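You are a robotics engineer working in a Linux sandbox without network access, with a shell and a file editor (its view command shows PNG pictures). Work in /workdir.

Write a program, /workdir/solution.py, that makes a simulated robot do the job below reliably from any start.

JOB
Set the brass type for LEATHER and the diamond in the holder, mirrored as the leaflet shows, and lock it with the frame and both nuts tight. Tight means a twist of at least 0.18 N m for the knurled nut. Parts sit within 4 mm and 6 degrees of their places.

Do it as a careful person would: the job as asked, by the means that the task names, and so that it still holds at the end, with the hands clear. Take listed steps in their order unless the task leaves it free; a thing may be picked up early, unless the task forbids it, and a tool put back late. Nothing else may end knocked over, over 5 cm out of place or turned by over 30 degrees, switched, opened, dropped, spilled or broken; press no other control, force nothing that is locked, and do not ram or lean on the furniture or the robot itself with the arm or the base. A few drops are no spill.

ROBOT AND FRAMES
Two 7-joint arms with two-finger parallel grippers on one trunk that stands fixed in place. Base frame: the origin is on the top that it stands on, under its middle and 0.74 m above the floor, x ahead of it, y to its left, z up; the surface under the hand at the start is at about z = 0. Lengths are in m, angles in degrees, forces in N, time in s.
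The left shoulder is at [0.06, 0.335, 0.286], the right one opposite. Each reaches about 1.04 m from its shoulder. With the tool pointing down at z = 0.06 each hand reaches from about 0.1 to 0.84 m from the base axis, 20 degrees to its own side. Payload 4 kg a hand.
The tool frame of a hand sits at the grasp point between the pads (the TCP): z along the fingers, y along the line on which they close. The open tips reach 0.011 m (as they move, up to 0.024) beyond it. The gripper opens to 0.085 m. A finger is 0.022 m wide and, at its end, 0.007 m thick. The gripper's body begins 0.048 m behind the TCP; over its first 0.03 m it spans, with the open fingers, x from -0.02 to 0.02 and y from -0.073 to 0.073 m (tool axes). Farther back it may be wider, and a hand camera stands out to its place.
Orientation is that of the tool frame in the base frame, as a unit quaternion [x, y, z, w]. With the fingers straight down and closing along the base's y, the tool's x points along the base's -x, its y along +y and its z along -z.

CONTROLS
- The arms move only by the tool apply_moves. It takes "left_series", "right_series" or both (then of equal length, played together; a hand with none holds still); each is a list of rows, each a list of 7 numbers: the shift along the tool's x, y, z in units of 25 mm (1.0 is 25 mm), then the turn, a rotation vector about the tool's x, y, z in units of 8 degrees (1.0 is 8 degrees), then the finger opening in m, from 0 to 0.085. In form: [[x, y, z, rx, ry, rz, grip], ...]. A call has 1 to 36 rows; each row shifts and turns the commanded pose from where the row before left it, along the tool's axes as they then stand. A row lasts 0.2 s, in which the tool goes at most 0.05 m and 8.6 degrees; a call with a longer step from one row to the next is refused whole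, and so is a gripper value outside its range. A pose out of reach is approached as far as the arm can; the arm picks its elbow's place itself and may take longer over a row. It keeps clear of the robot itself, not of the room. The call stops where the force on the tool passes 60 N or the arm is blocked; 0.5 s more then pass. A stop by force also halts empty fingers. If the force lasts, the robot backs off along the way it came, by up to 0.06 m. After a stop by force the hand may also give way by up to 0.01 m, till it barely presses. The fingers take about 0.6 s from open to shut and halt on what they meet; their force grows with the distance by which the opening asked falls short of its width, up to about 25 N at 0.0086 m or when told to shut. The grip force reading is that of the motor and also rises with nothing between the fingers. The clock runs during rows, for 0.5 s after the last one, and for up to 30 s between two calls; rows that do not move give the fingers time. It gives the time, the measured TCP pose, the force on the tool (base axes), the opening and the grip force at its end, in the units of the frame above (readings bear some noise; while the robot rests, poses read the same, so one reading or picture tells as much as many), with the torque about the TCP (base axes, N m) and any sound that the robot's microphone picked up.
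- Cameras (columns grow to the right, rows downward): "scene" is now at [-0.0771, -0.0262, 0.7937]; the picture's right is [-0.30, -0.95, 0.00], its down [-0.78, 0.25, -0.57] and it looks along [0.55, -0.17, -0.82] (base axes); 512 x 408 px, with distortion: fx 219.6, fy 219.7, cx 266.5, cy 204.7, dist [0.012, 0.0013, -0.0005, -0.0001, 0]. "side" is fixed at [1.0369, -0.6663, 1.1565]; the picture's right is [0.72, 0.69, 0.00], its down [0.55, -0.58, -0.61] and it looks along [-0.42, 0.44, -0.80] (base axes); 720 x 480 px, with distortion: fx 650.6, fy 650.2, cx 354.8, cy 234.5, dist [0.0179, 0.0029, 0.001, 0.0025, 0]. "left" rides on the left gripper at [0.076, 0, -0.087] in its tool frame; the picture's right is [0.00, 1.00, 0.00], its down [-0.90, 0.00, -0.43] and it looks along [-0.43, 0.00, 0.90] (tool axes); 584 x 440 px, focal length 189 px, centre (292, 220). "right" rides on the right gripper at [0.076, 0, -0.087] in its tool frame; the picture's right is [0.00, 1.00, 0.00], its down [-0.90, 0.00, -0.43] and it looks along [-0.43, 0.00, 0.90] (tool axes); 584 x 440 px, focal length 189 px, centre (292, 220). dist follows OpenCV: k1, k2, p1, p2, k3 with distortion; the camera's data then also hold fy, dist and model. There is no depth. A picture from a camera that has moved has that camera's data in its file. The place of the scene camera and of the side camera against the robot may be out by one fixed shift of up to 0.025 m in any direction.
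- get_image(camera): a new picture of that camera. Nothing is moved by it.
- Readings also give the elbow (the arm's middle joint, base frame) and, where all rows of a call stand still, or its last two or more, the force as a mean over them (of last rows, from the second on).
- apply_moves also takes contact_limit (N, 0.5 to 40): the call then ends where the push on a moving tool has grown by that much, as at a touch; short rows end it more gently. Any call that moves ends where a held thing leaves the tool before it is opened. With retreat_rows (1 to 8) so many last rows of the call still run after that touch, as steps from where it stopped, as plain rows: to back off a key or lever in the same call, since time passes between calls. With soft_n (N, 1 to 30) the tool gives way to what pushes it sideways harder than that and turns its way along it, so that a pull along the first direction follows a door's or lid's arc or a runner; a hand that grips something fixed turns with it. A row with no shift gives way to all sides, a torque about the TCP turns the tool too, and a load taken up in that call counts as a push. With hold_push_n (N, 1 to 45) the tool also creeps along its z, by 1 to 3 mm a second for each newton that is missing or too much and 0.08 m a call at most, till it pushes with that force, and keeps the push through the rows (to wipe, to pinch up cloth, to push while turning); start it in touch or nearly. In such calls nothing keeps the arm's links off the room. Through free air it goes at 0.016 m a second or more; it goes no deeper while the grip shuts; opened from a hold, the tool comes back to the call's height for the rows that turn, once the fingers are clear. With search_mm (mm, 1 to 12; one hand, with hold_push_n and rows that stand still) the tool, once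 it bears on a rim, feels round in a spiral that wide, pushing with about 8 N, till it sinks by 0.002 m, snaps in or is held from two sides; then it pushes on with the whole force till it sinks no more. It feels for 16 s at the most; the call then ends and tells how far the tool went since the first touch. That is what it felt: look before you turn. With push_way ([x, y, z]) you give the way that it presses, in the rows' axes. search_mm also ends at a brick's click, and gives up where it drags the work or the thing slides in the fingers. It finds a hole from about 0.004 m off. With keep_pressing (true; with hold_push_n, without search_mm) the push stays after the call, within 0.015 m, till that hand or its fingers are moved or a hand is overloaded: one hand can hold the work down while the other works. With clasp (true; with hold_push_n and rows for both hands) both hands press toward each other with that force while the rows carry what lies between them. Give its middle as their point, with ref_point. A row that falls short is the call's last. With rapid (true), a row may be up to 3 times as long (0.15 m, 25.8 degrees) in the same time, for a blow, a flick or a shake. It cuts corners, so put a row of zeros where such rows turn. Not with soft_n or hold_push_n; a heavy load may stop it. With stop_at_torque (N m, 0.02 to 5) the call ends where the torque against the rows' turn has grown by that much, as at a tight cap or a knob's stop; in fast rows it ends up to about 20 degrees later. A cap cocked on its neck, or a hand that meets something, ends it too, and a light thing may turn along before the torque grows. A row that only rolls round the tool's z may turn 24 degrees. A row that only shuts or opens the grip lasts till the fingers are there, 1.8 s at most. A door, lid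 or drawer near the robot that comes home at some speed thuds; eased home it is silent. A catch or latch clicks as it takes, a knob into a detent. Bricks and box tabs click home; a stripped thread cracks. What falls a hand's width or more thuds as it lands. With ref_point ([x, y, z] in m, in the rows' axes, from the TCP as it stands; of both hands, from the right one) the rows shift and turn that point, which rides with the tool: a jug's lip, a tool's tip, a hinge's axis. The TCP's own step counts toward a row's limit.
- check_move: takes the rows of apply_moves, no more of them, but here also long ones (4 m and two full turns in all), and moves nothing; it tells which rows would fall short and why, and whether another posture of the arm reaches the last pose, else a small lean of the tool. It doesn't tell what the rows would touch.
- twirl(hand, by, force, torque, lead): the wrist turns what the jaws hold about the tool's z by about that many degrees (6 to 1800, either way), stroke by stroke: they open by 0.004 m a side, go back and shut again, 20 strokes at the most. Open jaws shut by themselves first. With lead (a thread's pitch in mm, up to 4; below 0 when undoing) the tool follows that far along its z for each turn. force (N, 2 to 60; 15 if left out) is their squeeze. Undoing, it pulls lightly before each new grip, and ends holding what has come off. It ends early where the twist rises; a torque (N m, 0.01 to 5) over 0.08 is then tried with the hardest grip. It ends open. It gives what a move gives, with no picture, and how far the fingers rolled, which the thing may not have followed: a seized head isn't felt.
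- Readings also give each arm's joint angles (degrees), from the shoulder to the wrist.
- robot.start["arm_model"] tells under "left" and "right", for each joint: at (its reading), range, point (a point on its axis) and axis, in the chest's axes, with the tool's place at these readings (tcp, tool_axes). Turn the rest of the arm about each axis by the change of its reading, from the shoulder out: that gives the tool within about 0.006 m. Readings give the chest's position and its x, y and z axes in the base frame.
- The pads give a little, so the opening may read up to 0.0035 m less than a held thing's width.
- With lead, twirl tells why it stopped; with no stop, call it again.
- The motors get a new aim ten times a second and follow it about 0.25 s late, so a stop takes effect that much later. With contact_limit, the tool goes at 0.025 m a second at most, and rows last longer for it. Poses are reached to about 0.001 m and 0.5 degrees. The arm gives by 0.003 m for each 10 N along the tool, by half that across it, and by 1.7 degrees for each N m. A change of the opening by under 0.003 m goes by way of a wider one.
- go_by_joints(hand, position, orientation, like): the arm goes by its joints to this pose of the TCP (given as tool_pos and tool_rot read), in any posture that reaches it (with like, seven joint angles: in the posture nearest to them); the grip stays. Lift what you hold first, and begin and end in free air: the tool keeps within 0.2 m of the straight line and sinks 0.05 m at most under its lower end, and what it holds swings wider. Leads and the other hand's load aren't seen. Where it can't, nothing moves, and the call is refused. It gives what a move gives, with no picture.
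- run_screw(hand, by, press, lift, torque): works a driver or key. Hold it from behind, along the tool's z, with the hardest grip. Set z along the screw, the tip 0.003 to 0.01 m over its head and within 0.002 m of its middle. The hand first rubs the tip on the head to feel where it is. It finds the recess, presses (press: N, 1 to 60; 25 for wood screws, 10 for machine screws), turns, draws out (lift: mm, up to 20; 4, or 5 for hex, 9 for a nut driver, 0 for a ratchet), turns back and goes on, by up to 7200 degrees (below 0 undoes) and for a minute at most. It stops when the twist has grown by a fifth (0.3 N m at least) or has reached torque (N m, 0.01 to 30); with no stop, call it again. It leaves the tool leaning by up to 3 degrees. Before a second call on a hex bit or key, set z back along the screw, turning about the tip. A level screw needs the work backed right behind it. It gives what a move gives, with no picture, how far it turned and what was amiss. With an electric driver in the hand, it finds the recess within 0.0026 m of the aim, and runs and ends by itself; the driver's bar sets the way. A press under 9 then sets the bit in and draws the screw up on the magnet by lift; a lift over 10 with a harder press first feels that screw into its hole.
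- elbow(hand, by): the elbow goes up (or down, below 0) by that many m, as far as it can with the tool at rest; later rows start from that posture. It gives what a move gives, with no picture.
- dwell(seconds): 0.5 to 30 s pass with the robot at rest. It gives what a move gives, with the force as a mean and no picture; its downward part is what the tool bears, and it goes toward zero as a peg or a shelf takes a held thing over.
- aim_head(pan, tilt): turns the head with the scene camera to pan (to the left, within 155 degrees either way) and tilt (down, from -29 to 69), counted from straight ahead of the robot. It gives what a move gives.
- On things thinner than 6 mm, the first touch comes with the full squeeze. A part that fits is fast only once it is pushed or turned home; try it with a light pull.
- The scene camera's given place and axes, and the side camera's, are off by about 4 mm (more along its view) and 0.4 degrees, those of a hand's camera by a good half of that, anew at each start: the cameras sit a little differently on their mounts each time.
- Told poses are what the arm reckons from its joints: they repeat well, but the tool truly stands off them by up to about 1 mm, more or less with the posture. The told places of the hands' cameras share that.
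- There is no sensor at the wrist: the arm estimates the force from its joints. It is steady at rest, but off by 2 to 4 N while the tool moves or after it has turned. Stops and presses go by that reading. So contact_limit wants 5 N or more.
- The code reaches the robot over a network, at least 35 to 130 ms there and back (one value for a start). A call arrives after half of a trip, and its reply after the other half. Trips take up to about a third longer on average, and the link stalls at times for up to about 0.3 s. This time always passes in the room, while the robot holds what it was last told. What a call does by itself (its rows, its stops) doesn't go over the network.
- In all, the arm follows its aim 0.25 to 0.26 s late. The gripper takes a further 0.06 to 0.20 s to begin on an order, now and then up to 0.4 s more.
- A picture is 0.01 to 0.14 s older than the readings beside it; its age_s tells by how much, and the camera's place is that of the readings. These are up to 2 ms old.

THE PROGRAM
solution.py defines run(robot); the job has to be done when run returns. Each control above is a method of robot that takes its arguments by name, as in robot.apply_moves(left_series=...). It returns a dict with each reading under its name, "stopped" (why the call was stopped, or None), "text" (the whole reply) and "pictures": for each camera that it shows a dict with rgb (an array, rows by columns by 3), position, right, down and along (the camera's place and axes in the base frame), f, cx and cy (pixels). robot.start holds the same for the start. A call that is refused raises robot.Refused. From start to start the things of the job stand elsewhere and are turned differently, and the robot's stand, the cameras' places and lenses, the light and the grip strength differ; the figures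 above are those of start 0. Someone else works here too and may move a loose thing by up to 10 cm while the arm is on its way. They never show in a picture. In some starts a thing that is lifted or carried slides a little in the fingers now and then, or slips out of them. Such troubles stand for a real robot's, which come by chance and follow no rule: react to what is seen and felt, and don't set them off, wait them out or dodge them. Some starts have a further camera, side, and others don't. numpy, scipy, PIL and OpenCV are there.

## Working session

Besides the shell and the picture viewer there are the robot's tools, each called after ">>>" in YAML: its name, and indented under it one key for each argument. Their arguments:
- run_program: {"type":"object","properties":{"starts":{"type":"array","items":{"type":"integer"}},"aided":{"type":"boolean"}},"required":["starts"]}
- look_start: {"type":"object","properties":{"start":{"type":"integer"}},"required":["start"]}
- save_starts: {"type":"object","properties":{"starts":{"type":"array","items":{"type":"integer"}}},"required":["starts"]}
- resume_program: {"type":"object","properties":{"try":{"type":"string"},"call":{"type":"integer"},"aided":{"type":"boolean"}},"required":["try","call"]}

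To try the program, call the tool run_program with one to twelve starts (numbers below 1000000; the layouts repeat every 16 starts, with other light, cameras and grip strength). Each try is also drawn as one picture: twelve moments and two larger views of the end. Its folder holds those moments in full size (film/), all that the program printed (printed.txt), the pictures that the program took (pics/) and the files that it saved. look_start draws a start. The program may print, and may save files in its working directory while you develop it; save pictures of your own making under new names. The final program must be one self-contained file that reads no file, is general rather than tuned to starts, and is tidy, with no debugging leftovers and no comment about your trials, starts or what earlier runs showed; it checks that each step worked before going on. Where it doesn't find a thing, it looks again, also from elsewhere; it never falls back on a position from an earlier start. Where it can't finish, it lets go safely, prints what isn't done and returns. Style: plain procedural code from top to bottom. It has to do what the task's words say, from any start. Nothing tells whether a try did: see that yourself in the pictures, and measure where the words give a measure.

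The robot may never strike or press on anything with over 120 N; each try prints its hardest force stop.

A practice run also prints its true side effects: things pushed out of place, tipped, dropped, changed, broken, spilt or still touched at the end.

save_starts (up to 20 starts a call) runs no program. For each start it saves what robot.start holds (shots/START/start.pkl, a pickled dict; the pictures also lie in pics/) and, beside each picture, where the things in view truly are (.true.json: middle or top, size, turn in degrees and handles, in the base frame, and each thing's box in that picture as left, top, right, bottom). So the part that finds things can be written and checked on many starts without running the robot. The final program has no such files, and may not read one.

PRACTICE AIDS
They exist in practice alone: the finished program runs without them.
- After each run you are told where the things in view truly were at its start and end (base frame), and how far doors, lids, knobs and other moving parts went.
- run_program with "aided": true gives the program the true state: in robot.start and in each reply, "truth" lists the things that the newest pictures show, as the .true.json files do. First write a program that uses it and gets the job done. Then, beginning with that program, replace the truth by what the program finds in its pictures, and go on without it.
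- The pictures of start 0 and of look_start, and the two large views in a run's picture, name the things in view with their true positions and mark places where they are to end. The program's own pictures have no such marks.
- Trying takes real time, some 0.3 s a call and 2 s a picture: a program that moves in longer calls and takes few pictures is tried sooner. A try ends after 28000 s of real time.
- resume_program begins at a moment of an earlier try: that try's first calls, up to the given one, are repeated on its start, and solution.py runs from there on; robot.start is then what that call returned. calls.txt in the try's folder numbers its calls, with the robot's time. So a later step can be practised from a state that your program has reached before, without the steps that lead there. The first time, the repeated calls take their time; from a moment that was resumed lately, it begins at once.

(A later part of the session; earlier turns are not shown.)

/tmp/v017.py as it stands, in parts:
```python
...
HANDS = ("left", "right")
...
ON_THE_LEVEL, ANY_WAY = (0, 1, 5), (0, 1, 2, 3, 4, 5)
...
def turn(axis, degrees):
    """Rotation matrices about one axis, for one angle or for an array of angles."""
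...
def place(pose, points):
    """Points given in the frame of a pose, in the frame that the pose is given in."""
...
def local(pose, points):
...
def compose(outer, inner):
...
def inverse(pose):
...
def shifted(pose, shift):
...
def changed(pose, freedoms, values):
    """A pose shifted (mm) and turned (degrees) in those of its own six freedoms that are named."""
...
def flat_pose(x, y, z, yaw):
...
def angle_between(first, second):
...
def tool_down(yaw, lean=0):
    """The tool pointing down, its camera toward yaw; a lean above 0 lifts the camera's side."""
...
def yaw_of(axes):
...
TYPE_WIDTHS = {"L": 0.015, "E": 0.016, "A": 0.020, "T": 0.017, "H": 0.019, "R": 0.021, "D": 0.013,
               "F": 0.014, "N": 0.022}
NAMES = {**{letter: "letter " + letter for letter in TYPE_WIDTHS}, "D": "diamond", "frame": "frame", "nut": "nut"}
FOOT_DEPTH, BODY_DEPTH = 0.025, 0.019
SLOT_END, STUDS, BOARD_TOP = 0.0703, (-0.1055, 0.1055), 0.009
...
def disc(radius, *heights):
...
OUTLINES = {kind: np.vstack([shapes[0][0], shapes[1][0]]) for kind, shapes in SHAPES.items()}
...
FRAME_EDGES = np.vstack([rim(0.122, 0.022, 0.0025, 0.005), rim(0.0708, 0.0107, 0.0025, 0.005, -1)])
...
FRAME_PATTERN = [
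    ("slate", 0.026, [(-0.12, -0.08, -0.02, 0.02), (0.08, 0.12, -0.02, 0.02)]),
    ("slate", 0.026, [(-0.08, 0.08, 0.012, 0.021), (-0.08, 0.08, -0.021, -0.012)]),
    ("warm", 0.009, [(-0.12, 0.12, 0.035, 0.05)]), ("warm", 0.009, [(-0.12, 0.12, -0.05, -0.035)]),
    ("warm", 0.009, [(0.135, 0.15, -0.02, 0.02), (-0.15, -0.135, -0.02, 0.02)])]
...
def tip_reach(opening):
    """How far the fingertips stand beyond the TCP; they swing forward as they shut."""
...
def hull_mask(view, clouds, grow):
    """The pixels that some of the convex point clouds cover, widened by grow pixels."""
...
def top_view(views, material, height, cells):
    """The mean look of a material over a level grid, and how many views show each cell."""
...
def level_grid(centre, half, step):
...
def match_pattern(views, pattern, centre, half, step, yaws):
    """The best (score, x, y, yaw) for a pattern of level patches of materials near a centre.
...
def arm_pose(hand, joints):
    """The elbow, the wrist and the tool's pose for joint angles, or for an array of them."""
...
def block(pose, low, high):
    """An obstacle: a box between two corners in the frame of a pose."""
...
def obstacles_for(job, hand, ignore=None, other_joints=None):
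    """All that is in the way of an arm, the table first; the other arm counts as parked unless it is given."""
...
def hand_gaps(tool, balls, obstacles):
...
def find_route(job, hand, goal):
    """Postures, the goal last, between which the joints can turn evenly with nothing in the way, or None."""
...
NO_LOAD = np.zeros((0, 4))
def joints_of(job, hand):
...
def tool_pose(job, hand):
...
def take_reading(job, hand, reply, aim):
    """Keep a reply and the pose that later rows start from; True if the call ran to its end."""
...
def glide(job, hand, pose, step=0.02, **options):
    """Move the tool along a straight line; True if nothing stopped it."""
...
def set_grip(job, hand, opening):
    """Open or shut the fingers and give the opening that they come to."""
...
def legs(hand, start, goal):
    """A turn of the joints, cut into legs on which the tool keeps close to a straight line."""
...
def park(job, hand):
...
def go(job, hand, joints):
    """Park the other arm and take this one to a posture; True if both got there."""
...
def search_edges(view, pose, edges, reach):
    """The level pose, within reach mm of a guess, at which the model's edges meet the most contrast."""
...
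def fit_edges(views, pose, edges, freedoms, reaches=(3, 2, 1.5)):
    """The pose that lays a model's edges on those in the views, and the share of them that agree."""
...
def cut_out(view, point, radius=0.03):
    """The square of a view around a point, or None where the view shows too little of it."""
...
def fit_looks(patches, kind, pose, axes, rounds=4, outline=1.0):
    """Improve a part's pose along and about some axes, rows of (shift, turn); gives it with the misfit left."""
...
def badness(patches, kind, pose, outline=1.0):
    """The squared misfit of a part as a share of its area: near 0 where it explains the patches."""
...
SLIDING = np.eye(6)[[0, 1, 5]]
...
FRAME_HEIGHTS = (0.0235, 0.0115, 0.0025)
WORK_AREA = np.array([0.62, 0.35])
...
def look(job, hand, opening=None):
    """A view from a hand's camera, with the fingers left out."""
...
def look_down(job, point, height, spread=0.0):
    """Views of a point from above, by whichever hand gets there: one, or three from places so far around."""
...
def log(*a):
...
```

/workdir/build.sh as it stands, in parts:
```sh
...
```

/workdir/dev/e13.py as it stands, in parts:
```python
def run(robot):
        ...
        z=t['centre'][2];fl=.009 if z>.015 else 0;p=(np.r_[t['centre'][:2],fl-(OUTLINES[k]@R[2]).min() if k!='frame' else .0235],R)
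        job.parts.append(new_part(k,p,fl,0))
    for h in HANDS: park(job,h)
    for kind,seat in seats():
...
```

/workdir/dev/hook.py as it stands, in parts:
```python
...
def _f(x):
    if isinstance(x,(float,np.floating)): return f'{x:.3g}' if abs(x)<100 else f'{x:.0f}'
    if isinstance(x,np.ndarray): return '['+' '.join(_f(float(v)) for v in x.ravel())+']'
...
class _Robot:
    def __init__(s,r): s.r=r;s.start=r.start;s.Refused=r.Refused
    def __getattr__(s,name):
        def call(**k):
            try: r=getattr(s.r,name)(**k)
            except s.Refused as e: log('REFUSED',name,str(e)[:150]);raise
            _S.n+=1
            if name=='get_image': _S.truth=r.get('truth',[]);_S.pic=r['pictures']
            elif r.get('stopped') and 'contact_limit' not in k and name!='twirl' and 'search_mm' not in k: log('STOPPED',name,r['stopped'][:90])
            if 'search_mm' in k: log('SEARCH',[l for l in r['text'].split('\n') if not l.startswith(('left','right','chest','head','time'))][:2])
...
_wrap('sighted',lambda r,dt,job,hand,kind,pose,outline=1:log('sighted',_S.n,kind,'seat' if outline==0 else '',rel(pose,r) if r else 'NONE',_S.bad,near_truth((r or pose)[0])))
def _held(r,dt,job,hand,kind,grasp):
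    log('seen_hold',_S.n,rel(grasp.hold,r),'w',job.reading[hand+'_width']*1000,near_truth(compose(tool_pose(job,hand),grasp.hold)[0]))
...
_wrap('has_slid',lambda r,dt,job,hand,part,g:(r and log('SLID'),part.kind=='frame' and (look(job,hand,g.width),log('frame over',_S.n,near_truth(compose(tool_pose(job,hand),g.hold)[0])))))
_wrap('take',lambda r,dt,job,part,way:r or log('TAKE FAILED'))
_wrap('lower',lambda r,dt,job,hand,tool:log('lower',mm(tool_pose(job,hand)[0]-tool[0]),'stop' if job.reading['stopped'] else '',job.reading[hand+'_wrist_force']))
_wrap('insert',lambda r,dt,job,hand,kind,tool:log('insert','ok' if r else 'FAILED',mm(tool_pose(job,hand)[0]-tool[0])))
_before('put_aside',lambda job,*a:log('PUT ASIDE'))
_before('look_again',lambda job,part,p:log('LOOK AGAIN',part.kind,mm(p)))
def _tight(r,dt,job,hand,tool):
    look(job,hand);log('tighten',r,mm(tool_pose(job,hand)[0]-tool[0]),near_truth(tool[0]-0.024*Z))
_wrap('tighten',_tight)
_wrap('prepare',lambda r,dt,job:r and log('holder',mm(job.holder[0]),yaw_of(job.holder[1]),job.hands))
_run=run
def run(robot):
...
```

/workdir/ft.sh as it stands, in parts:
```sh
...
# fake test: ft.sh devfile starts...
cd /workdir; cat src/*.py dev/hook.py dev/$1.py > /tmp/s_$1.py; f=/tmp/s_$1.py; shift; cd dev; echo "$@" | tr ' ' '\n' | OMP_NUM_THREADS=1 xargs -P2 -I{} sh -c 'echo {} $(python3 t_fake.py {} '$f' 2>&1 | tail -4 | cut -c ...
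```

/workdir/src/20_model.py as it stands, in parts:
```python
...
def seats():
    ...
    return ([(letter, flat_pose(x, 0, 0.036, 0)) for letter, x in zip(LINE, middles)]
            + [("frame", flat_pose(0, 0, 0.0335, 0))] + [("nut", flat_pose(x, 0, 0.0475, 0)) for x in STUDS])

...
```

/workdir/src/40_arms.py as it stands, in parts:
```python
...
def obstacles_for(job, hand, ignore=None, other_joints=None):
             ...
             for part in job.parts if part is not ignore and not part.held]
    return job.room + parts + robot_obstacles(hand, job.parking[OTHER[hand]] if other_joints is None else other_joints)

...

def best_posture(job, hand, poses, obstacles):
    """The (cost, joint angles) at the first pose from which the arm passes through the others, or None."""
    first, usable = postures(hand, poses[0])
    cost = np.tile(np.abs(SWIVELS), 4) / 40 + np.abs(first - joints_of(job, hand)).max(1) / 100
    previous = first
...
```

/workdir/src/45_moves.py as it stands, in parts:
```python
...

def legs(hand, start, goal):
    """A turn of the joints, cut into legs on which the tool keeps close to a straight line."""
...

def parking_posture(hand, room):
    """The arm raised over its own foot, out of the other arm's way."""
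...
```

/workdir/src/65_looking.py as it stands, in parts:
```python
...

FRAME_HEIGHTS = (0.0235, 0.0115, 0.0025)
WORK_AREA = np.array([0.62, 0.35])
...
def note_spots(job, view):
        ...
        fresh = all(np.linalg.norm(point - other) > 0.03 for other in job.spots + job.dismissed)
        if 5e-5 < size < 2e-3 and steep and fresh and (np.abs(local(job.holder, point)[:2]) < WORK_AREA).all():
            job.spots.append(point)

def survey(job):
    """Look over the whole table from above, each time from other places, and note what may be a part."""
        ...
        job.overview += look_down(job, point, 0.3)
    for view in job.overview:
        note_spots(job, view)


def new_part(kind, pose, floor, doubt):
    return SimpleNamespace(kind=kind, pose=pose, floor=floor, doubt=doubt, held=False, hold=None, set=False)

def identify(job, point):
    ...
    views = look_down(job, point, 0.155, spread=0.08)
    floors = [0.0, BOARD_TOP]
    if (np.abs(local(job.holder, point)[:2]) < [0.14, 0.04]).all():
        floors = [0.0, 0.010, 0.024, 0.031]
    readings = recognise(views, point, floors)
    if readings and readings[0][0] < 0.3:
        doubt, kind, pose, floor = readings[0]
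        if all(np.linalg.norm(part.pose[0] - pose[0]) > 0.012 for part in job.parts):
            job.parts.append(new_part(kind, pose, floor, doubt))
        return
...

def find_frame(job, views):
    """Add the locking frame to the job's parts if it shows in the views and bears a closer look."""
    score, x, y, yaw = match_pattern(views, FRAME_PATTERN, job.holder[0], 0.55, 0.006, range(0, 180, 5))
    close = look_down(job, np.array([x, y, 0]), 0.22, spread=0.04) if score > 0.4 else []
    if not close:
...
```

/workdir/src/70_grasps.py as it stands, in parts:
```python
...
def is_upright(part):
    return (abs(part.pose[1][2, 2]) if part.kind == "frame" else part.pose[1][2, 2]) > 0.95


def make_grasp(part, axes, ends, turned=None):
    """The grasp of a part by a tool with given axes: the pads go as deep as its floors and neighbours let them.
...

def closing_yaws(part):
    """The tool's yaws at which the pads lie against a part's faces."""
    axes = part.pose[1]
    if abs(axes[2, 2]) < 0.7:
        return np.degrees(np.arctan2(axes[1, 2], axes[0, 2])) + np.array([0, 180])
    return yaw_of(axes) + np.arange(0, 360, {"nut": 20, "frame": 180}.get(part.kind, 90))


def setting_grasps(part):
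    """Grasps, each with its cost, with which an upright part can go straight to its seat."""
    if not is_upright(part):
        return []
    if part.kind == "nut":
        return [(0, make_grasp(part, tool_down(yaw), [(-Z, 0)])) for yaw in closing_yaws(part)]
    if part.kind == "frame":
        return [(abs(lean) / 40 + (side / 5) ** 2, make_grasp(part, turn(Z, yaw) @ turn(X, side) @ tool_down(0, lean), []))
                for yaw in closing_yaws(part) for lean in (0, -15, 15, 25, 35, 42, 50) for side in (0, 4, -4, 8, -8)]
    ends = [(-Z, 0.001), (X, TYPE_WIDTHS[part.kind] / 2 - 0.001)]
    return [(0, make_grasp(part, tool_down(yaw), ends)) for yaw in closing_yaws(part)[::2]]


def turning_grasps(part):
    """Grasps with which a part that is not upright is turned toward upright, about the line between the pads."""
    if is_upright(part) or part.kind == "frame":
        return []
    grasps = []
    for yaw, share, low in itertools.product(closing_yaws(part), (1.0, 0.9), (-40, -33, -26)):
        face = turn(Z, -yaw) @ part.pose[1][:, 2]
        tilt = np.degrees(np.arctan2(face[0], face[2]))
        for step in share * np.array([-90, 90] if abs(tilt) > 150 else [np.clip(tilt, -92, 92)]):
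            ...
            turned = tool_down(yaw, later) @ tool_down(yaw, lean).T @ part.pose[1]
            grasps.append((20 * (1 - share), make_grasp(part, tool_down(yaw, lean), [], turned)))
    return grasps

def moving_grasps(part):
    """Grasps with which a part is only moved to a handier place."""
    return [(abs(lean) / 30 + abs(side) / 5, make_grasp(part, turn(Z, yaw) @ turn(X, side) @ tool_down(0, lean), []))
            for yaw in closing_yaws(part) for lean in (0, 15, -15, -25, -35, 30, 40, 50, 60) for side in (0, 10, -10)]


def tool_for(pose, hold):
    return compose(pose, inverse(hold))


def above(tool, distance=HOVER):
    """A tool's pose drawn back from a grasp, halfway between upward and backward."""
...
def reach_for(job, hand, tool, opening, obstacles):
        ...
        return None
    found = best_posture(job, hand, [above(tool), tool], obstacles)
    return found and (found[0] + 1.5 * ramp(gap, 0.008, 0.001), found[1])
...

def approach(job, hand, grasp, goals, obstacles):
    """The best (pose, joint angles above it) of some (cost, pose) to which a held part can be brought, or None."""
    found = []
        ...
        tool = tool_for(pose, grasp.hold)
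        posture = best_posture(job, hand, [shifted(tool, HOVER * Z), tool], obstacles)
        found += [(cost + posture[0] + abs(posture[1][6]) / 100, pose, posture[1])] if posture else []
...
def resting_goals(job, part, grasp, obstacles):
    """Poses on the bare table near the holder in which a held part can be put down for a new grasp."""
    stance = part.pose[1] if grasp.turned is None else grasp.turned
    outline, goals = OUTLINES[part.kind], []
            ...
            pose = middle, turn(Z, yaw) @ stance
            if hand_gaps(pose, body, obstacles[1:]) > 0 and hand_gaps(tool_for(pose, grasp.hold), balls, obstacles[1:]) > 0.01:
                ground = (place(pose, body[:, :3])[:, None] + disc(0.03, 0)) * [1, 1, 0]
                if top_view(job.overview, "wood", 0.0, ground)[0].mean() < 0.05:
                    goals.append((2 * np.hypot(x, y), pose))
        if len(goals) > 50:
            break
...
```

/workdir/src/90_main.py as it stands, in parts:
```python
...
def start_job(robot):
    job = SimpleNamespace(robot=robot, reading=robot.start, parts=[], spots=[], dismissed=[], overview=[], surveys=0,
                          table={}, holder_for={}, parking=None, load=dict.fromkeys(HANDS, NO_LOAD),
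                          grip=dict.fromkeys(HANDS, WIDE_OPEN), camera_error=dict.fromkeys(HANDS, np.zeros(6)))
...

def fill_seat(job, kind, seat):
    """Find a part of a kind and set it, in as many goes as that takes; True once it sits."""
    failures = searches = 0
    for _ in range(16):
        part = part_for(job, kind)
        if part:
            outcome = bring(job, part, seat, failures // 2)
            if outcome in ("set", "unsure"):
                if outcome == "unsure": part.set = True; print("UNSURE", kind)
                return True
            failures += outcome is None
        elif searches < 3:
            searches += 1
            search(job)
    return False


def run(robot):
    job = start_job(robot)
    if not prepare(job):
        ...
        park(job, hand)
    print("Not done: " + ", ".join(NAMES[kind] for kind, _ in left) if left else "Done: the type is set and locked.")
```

```bash
cd /workdir && python3 - <<'E'
from sub import *
cut('45_moves','def legs(','def parking_posture','''def swing(job, hand, joints, halvings=4):
    """Turn the joints evenly to a posture, in halves where the tool would stray or the robot refuses; True if there."""
    start, pose = joints_of(job, hand), arm_pose(hand, joints)[2]
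    way = arm_pose(hand, np.linspace(start, joints, 15))[2][0]
    line = np.linspace(way[0], way[-1], 15)
    if not halvings or np.linalg.norm(way - line, axis=1).max() < 0.12 and way[:, 2].min() > line[:, 2].min() - 0.025:
        try:
            reply = job.robot.go_by_joints(hand=hand, position=pose[0].tolist(), like=joints.tolist(),
                                           orientation=Rotation.from_matrix(pose[1]).as_quat().tolist())
            return take_reading(job, hand, reply, pose)
        except job.robot.Refused:
            if not halvings:
                return glide(job, hand, pose, 0.01)
    return swing(job, hand, (start + joints) / 2, halvings - 1) and swing(job, hand, joints, halvings - 1)


def travel(job, hand, goal):
    """Take the arm through free air to a posture; True if it got there."""
    route = find_route(job, hand, goal)
    return bool(route) and all(swing(job, hand, via) for via in route)


''')
sub('40_arms','''def best_posture(job, hand, poses, obstacles):
    """The (cost, joint angles) at the first pose from which the arm passes through the others, or None."""''',
'''def best_posture(hand, now, poses, obstacles):
    """The (cost, joint angles) at the first pose from which the arm passes through the others, or None."""''')
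sub('40_arms','np.abs(first - joints_of(job, hand)).max(1) / 100','np.abs(first - now).max(1) / 100')
sub('45_moves','best_posture(job, hand, poses, obstacles)','best_posture(hand, joints_of(job, hand), poses, obstacles)')
sub('70_grasps','best_posture(job, hand, [above(tool), tool], obstacles)','best_posture(hand, joints_of(job, hand), [above(tool), tool], obstacles)')
sub('70_grasps','def approach(job, hand, grasp, goals, obstacles):','def approach(hand, now, grasp, goals, obstacles):')
sub('70_grasps','best_posture(job, hand, [shifted(tool, HOVER * Z), tool], obstacles)','best_posture(hand, now, [shifted(tool, HOVER * Z), tool], obstacles)')
sub('70_grasps','approach(job, hand, grasp, goals, obstacles)\n','approach(hand, joints, grasp, goals, obstacles)\n')
sub('40_arms','return job.room + parts +','return job.room + job.boards + parts +')
sub('90_main','overview=[], surveys=0,\n                          table={}, holder_for={},','overview=[], surveys=0,\n                          boards=[], amiss=[], table={}, holder_for={},')
cut('70_grasps','            if hand_gaps(pose, body','        if len(goals) > 50','''            if hand_gaps(pose, body, obstacles[1:]) > 0 and hand_gaps(tool_for(pose, grasp.hold), balls, obstacles[1:]) > 0.01:
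                goals.append((2 * np.hypot(x, y), pose))
''')
sub('65_looking','def survey(job):','''def find_boards(job):
    """The wooden boards that show in the overview, as obstacles."""
    cells, boards = level_grid(job.holder[0], 0.7, 0.003), []
    wood = top_view(job.overview, "wood", BOARD_TOP, cells)[0] > 0.5
    wood &= (np.abs(local(job.holder, cells)[..., :2]) > [0.16, 0.06]).any(-1)
    wood = cv2.morphologyEx(wood.astype(np.uint8), cv2.MORPH_OPEN, np.ones((5, 5), np.uint8))
    count, labels = cv2.connectedComponents(cv2.dilate(wood, np.ones((25, 25), np.uint8)))
    for label in range(1, count):
        (x, y), size, yaw = cv2.minAreaRect(cells[(labels == label) & (wood > 0), :2].astype(np.float32))
        if 0.1 < min(size) and max(size) < 0.3:
            half = np.array(size) / 2 + 0.003
            boards.append(block(flat_pose(x, y, 0, yaw), (*-half, 0), (*half, BOARD_TOP - 0.001)))
    return boards


def survey(job):''')
sub('65_looking','''    for view in job.overview:
        note_spots(job, view)
''','''    job.boards = find_boards(job) or job.boards
    for view in job.overview:
        note_spots(job, view)
''')
E
./py <<'E'
import re,json
from show_truth import truth
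ims=[]
for s in range(32,40):
    L=open(f'../runs/017_start{s}/log.txt').read()
    n=re.search(r'survey \(([\d ]+)\)',L)[1].split();h=re.search(r'holder \[(\S+) (\S+) 0\] (\S+)',L)
    job=SimpleNamespace(overview=[wview(f'017_start{s}',int(k)) for k in n],holder=flat_pose(float(h[1])/1000,float(h[2])/1000,0,float(h[3])))
    t=time.time();B=find_boards(job)
    T={x['name']:x for v in job.overview for x in v['truth']}
    print(s,round(time.time()-t,2),[((b[0][:2]*1000).round(),round(yaw_of(b[1])),(b[2][:2]*2000).round()) for b in B],[(T[k]['centre'][:2].round(3) if hasattr(T[k]['centre'],'round') else T[k]['centre'],T[k]['yaw']) for k in ('type board','frame rest') if k in T])
    cells=level_grid(job.holder[0],0.7,0.004);ims.append(np.dstack([top_view(job.overview,'wood',.009,cells)[0]*255]*3))
save(grid(ims,4))
E
```

```text
32 0.17 [(array([843., -86.]), 8, array([207., 244.])), (array([200., -12.]), 0, array([225., 192.]))] [([0.2, -0.012, 0.005], 0.0), ([0.846, -0.086, 0.011], 8.0)]
33 0.14 [(array([204., -52.]), 0, array([225., 192.])), (array([773.,  39.]), 82, array([246., 208.]))] [([0.203, -0.05, 0.005], 1.0), ([0.774, 0.04, 0.011], -8.0)]
34 0.14 [(array([840., -72.]), 11, array([207., 244.])), (array([195., -20.]), 1, array([226., 195.]))] [([0.193, -0.019, 0.005], 2.0), ([0.842, -0.073, 0.011], 11.0)]
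35 0.14 [(array([830.,   0.]), 11, array([207., 246.])), (array([202., -14.]), 0, array([225., 192.]))] [([0.2, -0.012, 0.005], 0.0), ([0.83, 0.003, 0.011], 11.0)]
36 0.14 [(array([829.,   8.]), 57, array([247., 208.])), (array([201., -12.]), 90, array([195., 225.]))] [([0.2, -0.012, 0.005], 0.0), ([0.831, 0.006, 0.011], -33.0)]
37 0.14 [(array([782., -87.]), 9, array([207., 244.])), (array([201., -13.]), 0, array([225., 192.]))] [([0.2, -0.012, 0.005], 0.0), ([0.783, -0.086, 0.011], 9.0)]
38 0.14 [(array([ 588., -537.]), 48, array([245., 206.])), (array([217.,  37.]), 51, array([197., 227.]))] [([0.217, 0.038, 0.005], -39.0), ([0.587, -0.539, 0.011], -42.0)]
39 0.14 [(array([844., -87.]), 75, array([244., 208.])), (array([208.,   4.]), 86, array([196., 228.]))] [([0.206, 0.004, 0.005], -4.0), ([0.844, -0.087, 0.011], -15.0)]
```

```bash
cd /workdir && cat > src/80_handling.py <<'E'


# ---------------------------------------------------------------- taking, carrying and setting a part

TOUCH, TIGHT = 9, 0.2
# How far above its seat a part is still clear of all, and how far above it the hand may be once it has gone in.
CLEAR_HEIGHTS = {**dict.fromkeys(TYPE_WIDTHS, 0.013), "frame": 0.024, "nut": 0.021}
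SEATED_HEIGHTS = {**dict.fromkeys(TYPE_WIDTHS, 0.0045), "frame": 0.0055, "nut": 0.0105}


def look_again(job, part, point, far=True):
    """Forget where a part was and look for it at a point, or if it may be far from there, all around it."""
    job.parts = [other for other in job.parts if other is not part]
    if part.kind == "frame":
        find_frame(job, look_down(job, point * [1, 1, 0], 0.3))
    elif far:
        for view in look_down(job, point * [1, 1, 0], 0.3):
            note_spots(job, view)
        identify_all(job)
    else:
        identify(job, point)


def sighted(job, hand, kind, pose, outline=1.0):
    """A part's pose as it shows from just above; None if it is not about there."""
    view = look(job, hand)
    if kind == "frame":
        seen, share = fit_edges([view], search_edges(view, pose, FRAME_EDGES, 6), FRAME_EDGES, ON_THE_LEVEL)
        return seen if share > 0.45 else None
    patches = [cut_out(view, pose[0])]
    seen = fit_looks(patches, kind, pose, SLIDING[:2] if kind == "nut" else SLIDING, 6, outline)
    return seen if badness(patches, kind, seen, outline) < 0.3 and np.linalg.norm(seen[0] - pose[0]) < 0.006 else None


def take(job, part, way):
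    """Go to a part, make sure of its place, grip it and lift it; True if it hangs in the hand."""
    hand, grasp = way.hand, way.grasp
    set_grip(job, hand, grasp.opening)
    if not go(job, hand, way.start):
        return False
    pose = sighted(job, hand, part.kind, part.pose)
    if pose:
        part.pose, tool = pose, tool_for(pose, grasp.hold)
        glide(job, hand, above(tool, 0.03))
        if press_toward(job, hand, tool, 0.005) < 0.003:
            part.held = abs(set_grip(job, hand, 0) - grasp.width) < (0.003 if way.to_seat else 0.009)
        if not part.held:
            set_grip(job, hand, grasp.opening)
        glide(job, hand, above(tool), 0.01)
    if part.held and still_holds(job, hand, part):
        ends = max(OUTLINES[part.kind][:, 0].max() - 0.017, 0) * np.outer(np.linspace(-1, 1, 9), X)
        job.load[hand] = np.c_[place(grasp.hold, ends), np.full(9, 0.024)]
        return True
    if pose:
        glide(job, hand, above(tool))
    look_again(job, part, part.pose[0])
    return False


def still_holds(job, hand, part):
    """Feel whether a part is still between the fingers."""
    if part.held and set_grip(job, hand, 0) < 0.006:
        print(f"The {NAMES[part.kind]} slipped out of the fingers.")
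        part.held, job.load[hand] = False, NO_LOAD
    return part.held


def press_toward(job, hand, pose, step, beyond=0.0):
    """Move gently to a pose, or so far below it, until something bears the hand; gives how far from it the hand ends.

    The force reading is unsteady, so a touch counts only once the next try gets no further.
    """
    distance = np.inf
    for _ in range(4):
        free = glide(job, hand, shifted(pose, -beyond * Z), step, contact_limit=TOUCH)
        before, distance = distance, np.linalg.norm(tool_pose(job, hand)[0] - pose[0])
        if free or distance < 0.002 or distance > before - 0.001:
            break
    return distance


def let_go(job, hand, part, opening):
    set_grip(job, hand, opening)
    part.held, job.load[hand] = False, NO_LOAD
    glide(job, hand, shifted(job.aim[hand], HOVER * Z))


def put_down(job, hand, part, grasp, pose):
    """Put the held part down at a pose that it hangs over, and see how it has come to rest."""
    tool = tool_for(pose, grasp.hold)
    if press_toward(job, hand, shifted(tool, 0.02 * Z), 0.01) < 0.003:
        press_toward(job, hand, tool, 0.002, beyond=0.005)
    let_go(job, hand, part, grasp.opening)
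    look_again(job, part, pose[0], far=False)


def put_aside(job, hand, part, grasp):
    """Bring the held part to a free place on the table, or else straight down; look for it if it has slipped out."""
    if still_holds(job, hand, part):
        obstacles = obstacles_for(job, hand)
        end = approach(hand, joints_of(job, hand), grasp, resting_goals(job, part, grasp, obstacles), obstacles)
        arrived = end and travel(job, hand, end[1])
        if still_holds(job, hand, part):
            hanging = compose(job.aim[hand], grasp.hold)
            below = shifted(hanging, -place(hanging, OUTLINES[part.kind])[:, 2].min() * Z)
            put_down(job, hand, part, grasp, end[0] if arrived else below)
            return
    look_again(job, part, (part.pose[0] + tool_pose(job, hand)[0]) / 2)


def insert(job, hand, part, tool):
    """Lower the held part into its seat, feeling for the way in; True if it went in, else it is lifted again.

    A type comes down beside its place and slides up to its neighbour.
    """
    clear, seated, along = CLEAR_HEIGHTS[part.kind], SEATED_HEIGHTS[part.kind], job.holder[1][:, 0]
    aside = -0.005 * along * (part.kind in TYPE_WIDTHS)

    def height():
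        return tool_pose(job, hand)[0][2] - tool[0][2]

    glide(job, hand, shifted(tool, aside + (clear + 0.02) * Z))
    if press_toward(job, hand, shifted(tool, aside + clear * Z), 0.005) < 0.003 and still_holds(job, hand, part):
        press_toward(job, hand, shifted(tool, clear * Z), 0.003)
        press_toward(job, hand, tool, 0.002, beyond=0.004)
        for _ in range(3):
            if height() > seated and still_holds(job, hand, part):
                reply = job.robot.apply_moves(**{hand + "_series": [[0] * 7] * 2}, hold_push_n=10, search_mm=4,
                                              push_way=(-job.aim[hand][1][2]).tolist())
                take_reading(job, hand, reply, None)
                if aside.any() and height() < seated:
                    press_toward(job, hand, shifted(job.aim[hand], along * (along @ (tool[0] - job.aim[hand][0]))), 0.002)
        if height() < seated and still_holds(job, hand, part):
            return True
    glide(job, hand, shifted(job.aim[hand], (HOVER - height()) * Z), 0.005)
    return False


def tighten(job, hand):
    """Run the nut in the hand down its stud; True once it has gone down and then twice withstood the twist.

    At the end it is twisted as hard as the pads can.
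    """
    rolled = stops = 0
    for _ in range(8):
        if rolled < 3200 and (stops < 2 or rolled < 1400):
            take_reading(job, hand, job.robot.twirl(hand=hand, by=720, lead=1, torque=TIGHT), None)
            rolled += job.reading["fingers rolled"]
            stops = stops + 1 if "torque asked" in (job.reading["stopped"] or "") else 0
    for _ in range(2):
        if take_reading(job, hand, job.robot.twirl(hand=hand, by=30, torque=2 * TIGHT), None):
            break
    return stops >= 2 and rolled >= 1400


def leave_in_seat(job, hand, part, grasp, pose):
    """Let go of a part that has gone into its seat, a nut once it is tight, and see where it stays."""
    tight = part.kind == "nut" and tighten(job, hand)
    let_go(job, hand, part, grasp.width + 0.012)
    part.pose = pose if tight else sighted(job, hand, part.kind, pose, 0.0)
    if part.pose and part.kind == "nut" and not tight:
        job.amiss.append("tightening a nut")
    if not part.pose or not sits_in(part.pose, pose):
        look_again(job, part, pose[0], far=False)


def sits_in(pose, seat):
    return np.linalg.norm(pose[0] - seat[0]) < 0.0035 and angle_between(pose[1], seat[1]) < 5


def bring(job, part, seat, skip):
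    """One go at taking a part to its seat, or to where it can be gripped better; True if it got there."""
    way = plan(job, part, seat, skip)
    if not way or not take(job, part, way):
        return False
    hand, grasp = way.hand, way.grasp
    if travel(job, hand, way.end) and still_holds(job, hand, part):
        if not way.to_seat:
            put_down(job, hand, part, grasp, way.goal)
            return True
        if insert(job, hand, part, tool_for(way.goal, grasp.hold)):
            leave_in_seat(job, hand, part, grasp, way.goal)
            return True
    put_aside(job, hand, part, grasp)
    return False
E
python3 - <<'E'
from sub import *
cut('90_main','def fill_seat','def run','''def fill_seat(job, kind, seat):
    """Find a part of a kind and set it, in as many goes as that takes; True once it is seen to sit."""
    goals = [goal for hand in job.hands for _, goal in seat_goals(job, hand, kind, seat)]
    failures = searches = 0
    for _ in range(20):
        part = part_for(job, kind)
        if part:
            failures += not bring(job, part, seat, failures // 2)
        elif searches < 3:
            searches += 1
            search(job)
        for part in job.parts:
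            if part.kind == kind and any(sits_in(part.pose, goal) for goal in goals):
                part.set = True
                return True
    return False


''')
cut('90_main','    print("Not done: "',None,'''    job.amiss += ["setting the " + NAMES[kind] for kind, _ in left]
    print("Not done: " + ", ".join(job.amiss) if job.amiss else "Done: the type is set and locked.")
''')
sub('65_looking','held=False, hold=None, set=False)','held=False, set=False)')
sub('20_model','flat_pose(0, 0, 0.0335, 0)','flat_pose(0, 0, 0.0345, 0)')
sub('20_model','flat_pose(x, 0, 0.0475, 0)','flat_pose(x, 0, 0.048, 0)')
# spots: none on the leaflet; identify: known parts are left out
sub('65_looking','''        if 5e-5 < size < 2e-3 and steep and fresh and (np.abs(local(job.holder, point)[:2]) < WORK_AREA).all():''',
'''        on_table = (np.abs(local(job.holder, point)[:2]) < WORK_AREA).all()
        on_leaflet = abs(local(job.leaflet, point)[0]) < 0.23 and local(job.leaflet, point)[1] > 0
        if 5e-5 < size < 2e-3 and steep and fresh and on_table and not on_leaflet:''')
sub('65_looking','''    floors = [0.0, BOARD_TOP]
    if (np.abs(local(job.holder, point)[:2]) < [0.14, 0.04]).all():
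        floors = [0.0, 0.010, 0.024, 0.031]
''','''    floors = HOLDER_FLOORS if (np.abs(local(job.holder, point)[:2]) < [0.145, 0.05]).all() else (0.0, BOARD_TOP)
    known = [place(part.pose, OUTLINES[part.kind]) for part in job.parts
             if part.kind != "frame" and (part.set or np.linalg.norm(part.pose[0] - point) > 0.02)]
    for view in views:
        view["free"] &= ~hull_mask(view, known, 1) | hull_mask(view, [point + disc(0.008, 0)], 0)
''')
sub('65_looking','FRAME_HEIGHTS = (0.0235, 0.0115, 0.0025)','# The heights at which a loose frame may lie, and those at which the holder and what is in it may bear a part.\nFRAME_HEIGHTS = (0.0235, 0.0115, 0.0025, 0.0345, 0.0505)\nHOLDER_FLOORS = (0.0, 0.010, 0.024, 0.031, 0.037, 0.048)')
cut('65_looking','    close = look_down(job, np.array([x, y, 0])',None,'''    close = look_down(job, np.array([x, y, 0]), 0.22, spread=0.06) if score > 0.4 else []
    if close:
        pose, share = fit_frame(close, *match_pattern(close, FRAME_PATTERN, (x, y), 0.04, 0.002, yaw + np.arange(-8, 9))[1:])
        if share > 0.5:
            job.parts.append(new_part("frame", pose, 0.0, 1 - share))
            if abs(pose[0][2] - FRAME_HEIGHTS[0]) < 0.002 and pose[1][2, 2] > 0.9995:
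                job.room += [block(pose, (x - 0.008, -0.04, -0.02), (x + 0.008, 0.04, -0.0025)) for x in (-0.065, 0.065)]
''')
sub('65_looking','def find_frame(job, views):','''def fit_frame(views, x, y, yaw):
    """The frame's pose near a place, level or else lying aslant on something, and the share of its edges that agree."""
    def fitted(height, slant, freedoms):
        guess = search_edges(views[0], changed(flat_pose(x, y, height, yaw), [4], slant), FRAME_EDGES, 10)
        return fit_edges(views, guess, FRAME_EDGES, freedoms, (4, 3, 2, 1.5))

    level = max((fitted(height, 0, ON_THE_LEVEL) for height in FRAME_HEIGHTS), key=lambda fit: fit[1])
    if level[1] > 0.85:
        return level
    aslant = max((fitted(height, slant, ANY_WAY) for height in (0.012, 0.026, 0.04) for slant in (-12, -4, 4, 12)),
                 key=lambda fit: fit[1])
    return aslant if aslant[1] > level[1] + 0.1 else level


def find_frame(job, views):''')
# grasps: depth variants, both closing lines, offsets along the frame
cut('70_grasps','def make_grasp','def closing_yaws','''def make_grasp(part, axes, ends=(), turned=None, spare=0.002, along=0.0):
    """The grasp of a part by a tool with given axes: the pads go deep, but spare some height above its underside.

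    Ends are further limits for the pads, as (direction, distance) in the part's frame; turned is how the part
    will stand when put down; along shifts the grasp along the part's x.
    """
    inner, outline = part.pose[1].T @ axes, OUTLINES[part.kind]
    width, ends = np.ptp(outline @ inner[:, 1]), list(ends)
    if part.kind in TYPE_WIDTHS and abs(inner[1, 1]) > 0.9:
        width = BODY_DEPTH
        ends.append((-Z, 0.0035))
    for stance in [part.pose[1]] + ([] if turned is None else [turned]):
        down = -Z if part.kind == "frame" else -stance[2]
        ends.append((down, (outline @ down).max() - spare))
    tips = GRIP_MIDDLES.get(part.kind, 0.003 * Z) + 0.009 * inner[:, 2] + along * X
    for direction, distance in ends:
        tips = tips - direction * max(tips @ direction + PAD_HALF * abs(inner[:, 0] @ direction) - distance, 0)
    tool = tips - tip_reach(width) * inner[:, 2], inner
    return SimpleNamespace(hold=inverse(tool), width=width, opening=np.ptp(outline @ inner[:, 1]) + FINGER_PLAY, turned=turned)


''')
cut('70_grasps','def closing_yaws','def turning_grasps','''def closing_yaws(part):
    """The tool's yaws at which the pads lie against a part's faces; for a lying part, those across its z come first."""
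    axes = part.pose[1]
    if abs(axes[2, 2]) < 0.7:
        return np.degrees(np.arctan2(axes[1, 2], axes[0, 2])) + np.array([0, 180, 90, 270])
    return yaw_of(axes) + np.arange(0, 360, 20 if part.kind == "nut" else 90)


def frame_grasps(part, shifts):
    """Grasps across the frame, each with its cost, at some distances from its middle."""
    return [(abs(lean) / 40 + (side / 5) ** 2 + 40 * abs(along) + 500 * spare,
             make_grasp(part, part.pose[1] @ turn(Z, yaw) @ turn(X, side) @ tool_down(0, lean), spare=spare, along=along))
            for yaw in (0, 180) for lean in (0, -15, 15, 25, 35, 42, 50) for side in (0, 4, -4, 8, -8)
            for spare in (-0.002, 0.0012) for along in shifts]


def setting_grasps(part):
    """Grasps, each with its cost, with which an upright part can go straight to its seat."""
    if not is_upright(part):
        return []
    if part.kind == "frame":
        return frame_grasps(part, [0])
    if part.kind == "nut":
        return [(0, make_grasp(part, tool_down(yaw), [(-Z, 0)])) for yaw in closing_yaws(part)]
    ends = [(-Z, 0.001), (X, TYPE_WIDTHS[part.kind] / 2 - 0.001)]
    return [(0, make_grasp(part, tool_down(yaw), ends)) for yaw in closing_yaws(part)[::2]]


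''')
sub('70_grasps','''    for yaw, share, low in itertools.product(closing_yaws(part), (1.0, 0.9), (-40, -33, -26)):''',
'''    yaws = closing_yaws(part)[:2] if abs(part.pose[1][2, 2]) < 0.7 else closing_yaws(part)
    for yaw, share, low in itertools.product(yaws, (1.0, 0.9), (-40, -33, -26)):''')
sub('70_grasps','make_grasp(part, tool_down(yaw, lean), [], turned)','make_grasp(part, tool_down(yaw, lean), turned=turned)')
cut('70_grasps','def moving_grasps','def tool_for','''def moving_grasps(part):
    """Grasps with which a part is only moved to a handier place; the shallow ones keep above a board's edge."""
    if part.kind == "frame":
        return frame_grasps(part, [0, -0.015, 0.015, -0.03, 0.03])
    return [(abs(lean) / 30 + abs(side) / 5 + 400 * spare,
             make_grasp(part, turn(Z, yaw) @ turn(X, side) @ tool_down(0, lean), spare=spare))
            for yaw in closing_yaws(part) for lean in (0, 15, -15, -25, -35, 30, 40, 50, 60) for side in (0, 10, -10)
            for spare in ([0.002] if is_upright(part) else [0.002, 0.0095])]


''')
sub('70_grasps','return (abs(part.pose[1][2, 2]) if part.kind == "frame" else part.pose[1][2, 2]) > 0.95','return part.pose[1][2, 2] > (0.9 if part.kind == "frame" else 0.95)')
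sub('70_grasps','if is_upright(part) or part.kind == "frame":','if is_upright(part):')
sub('70_grasps','stance = part.pose[1] if grasp.turned is None else grasp.turned','stance = np.eye(3) if is_upright(part) else part.pose[1] if grasp.turned is None else grasp.turned')
sub('65_looking','def new_part(kind, pose, floor, doubt):\n    return SimpleNamespace(kind=kind, pose=pose, floor=floor, doubt=doubt,','def new_part(kind, pose, doubt):\n    return SimpleNamespace(kind=kind, pose=pose, doubt=doubt,')
sub('65_looking','doubt, kind, pose, floor = readings[0]','doubt, kind, pose, _ = readings[0]')
sub('65_looking','new_part(kind, pose, floor, doubt))','new_part(kind, pose, doubt))')
sub('65_looking','new_part("frame", pose, 0.0, 1 - share)','new_part("frame", pose, 1 - share)')
sub('./dev/e13.py','new_part(k,p,fl,0)','new_part(k,p,0)')
sub('./dev/e13.py',"    for h in HANDS: park(job,h)","""    for t in robot.start['truth']:
        if t['name'] in ('type board','frame rest'): job.boards.append(block(flat_pose(*t['centre'][:2],0,t['yaw']),(-t['size'][0]/2-.003,-t['size'][1]/2-.003,0),(t['size'][0]/2+.003,t['size'][1]/2+.003,.008)))
    for h in HANDS: park(job,h)""")
s=open('dev/hook.py').read()
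s=s[:s.index('def _held(')]+'''_wrap('take',lambda r,dt,job,part,way:r or log('TAKE FAILED'))
_wrap('press_toward',lambda r,dt,job,hand,tool,step,beyond=0:(beyond or r>.002) and log('press',mm(tool_pose(job,hand)[0]-tool[0]),beyond,'stop' if job.reading['stopped'] else '',job.reading[hand+'_wrist_force'],'w',job.reading[hand+'_width']*1000,job.reading[hand+'_finger_force']))
_wrap('insert',lambda r,dt,job,hand,part,tool:log('insert','ok' if r else 'FAILED',mm(tool_pose(job,hand)[0]-tool[0])))
_before('put_aside',lambda job,*a:log('PUT ASIDE'))
_before('look_again',lambda job,part,p,far=True:log('LOOK AGAIN' if far else 'look at',part.kind,mm(p)))
def _tight(r,dt,job,hand):
    look(job,hand);log('tighten' if r else 'NOT TIGHT',near_truth(tool_pose(job,hand)[0]-0.024*Z))
_wrap('tighten',_tight)
_wrap('fit_frame',lambda r,dt,V,*a:log('fit_frame',[v['n'] for v in V],a,mm(r[0][0]),yaw_of(r[0][1]),'tilt',np.degrees(np.arccos(min(r[0][1][2,2],1))),r[1],near_truth(r[0][0]),'cpu',dt))
'''+s[s.index("_wrap('prepare'"):]
s=s.replace("return f'{x:.3g}' if","return '0' if abs(x)<1e-6 else f'{x:.3g}' if")
s=s.replace("    def __getattr__(s,name):\n        def call(**k):\n","    def __getattr__(s,name):\n        def call(**k):\n")
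s=s.replace("log('REFUSED',name,str(e)[:150])","log('refused',name,str(e)[:150])")
s=s.replace("log('STOPPED',name,r['stopped'][:90])","log('STOPPED',r['time_s'],name,r['stopped'][:70],[mm(r[h+'_tool_pos']) for h in HANDS])")
open('dev/hook.py','w').write(s)
E
./build.sh dev/hook.py && ./ft.sh e13 0 1 2 3 4 5 6 7 8 9 10 11 12 13 14 15
```

```text
1554 solution.py
0 L:r E:l A:r T:r H:r E:r R:r D:r frame:l50 nut:l nut:r40>r cpu 3.6659581661224365
1 L:r E:l A:r T:r H:r E:r R:r D:r frame:r25 nut:r30>r nut:r40>r cpu 5.937453985214233
2 L:l E:r A:r T:l H:r E:r R:r30>r D:r frame:l42 nut:r nut:r cpu 1.9213175773620605
3 L:l E:r A:l T:r H:r E:r R:r D:l frame:l35 nut:l nut:r cpu 1.4411060810089111
4 L:r-15>r-26>r E:l A:r T:r>r H:r E:r R:l D:r frame:r25 nut:r nut:r15>r cpu 5.511248588562012
5 L:r-15>r-26>r E:r A:r-15>r T:r H:r E:r50>r R:l D:l-15>r frame:r-15 nut:r nut:r40>r cpu 5.960499286651611
6 L:r E:l A:r T:l H:r E:r R:r D:l frame:r nut:r nut:r cpu 1.7755577564239502
7 L:l E:r A:r-35>l-33>r T:r H:r E:r R:r-25>r D:r frame:r35 nut:l nut:r cpu 2.835383176803589
8 L:l15>r E:r A:r50>r T:r H:l E:r R:r D:l frame:r nut:r nut:r cpu 3.099180221557617
10 L:l E:l A:l T:l H:l E:l R:l D:l30>l frame:l nut:l nut:r cpu 2.3349599838256836
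9 L:r-26>r E:r A:r T:r H:l E:r R:r D:r frame:r50 nut:r-26>r-26>r nut:r57>l-33>r cpu 4.322184324264526
12 L:r E:r A:r T:r H:r E:r R:r D:l-35>r frame:r25 nut:r nut:r50>r cpu 3.8957951068878174
11 L:r E:r A:r>r-33>r T:r H:r60>r E:r R:r D:r57>r frame:r42 nut:l nut:r40>r cpu 5.489887475967407
14 L:r E:l A:r T:r H:r E:r R:r D:r frame:r35 nut:r nut:r cpu 1.457977533340454
13 L:r E:r A:r T:r H:r E:r R:l D:l frame:r35 nut:r nut:r cpu 1.503641128540039
15 L:r E:r-25>r A:r T:r H:l E:r>r R:r D:r frame:r nut:r15>r nut:r cpu 4.150756120681763
```

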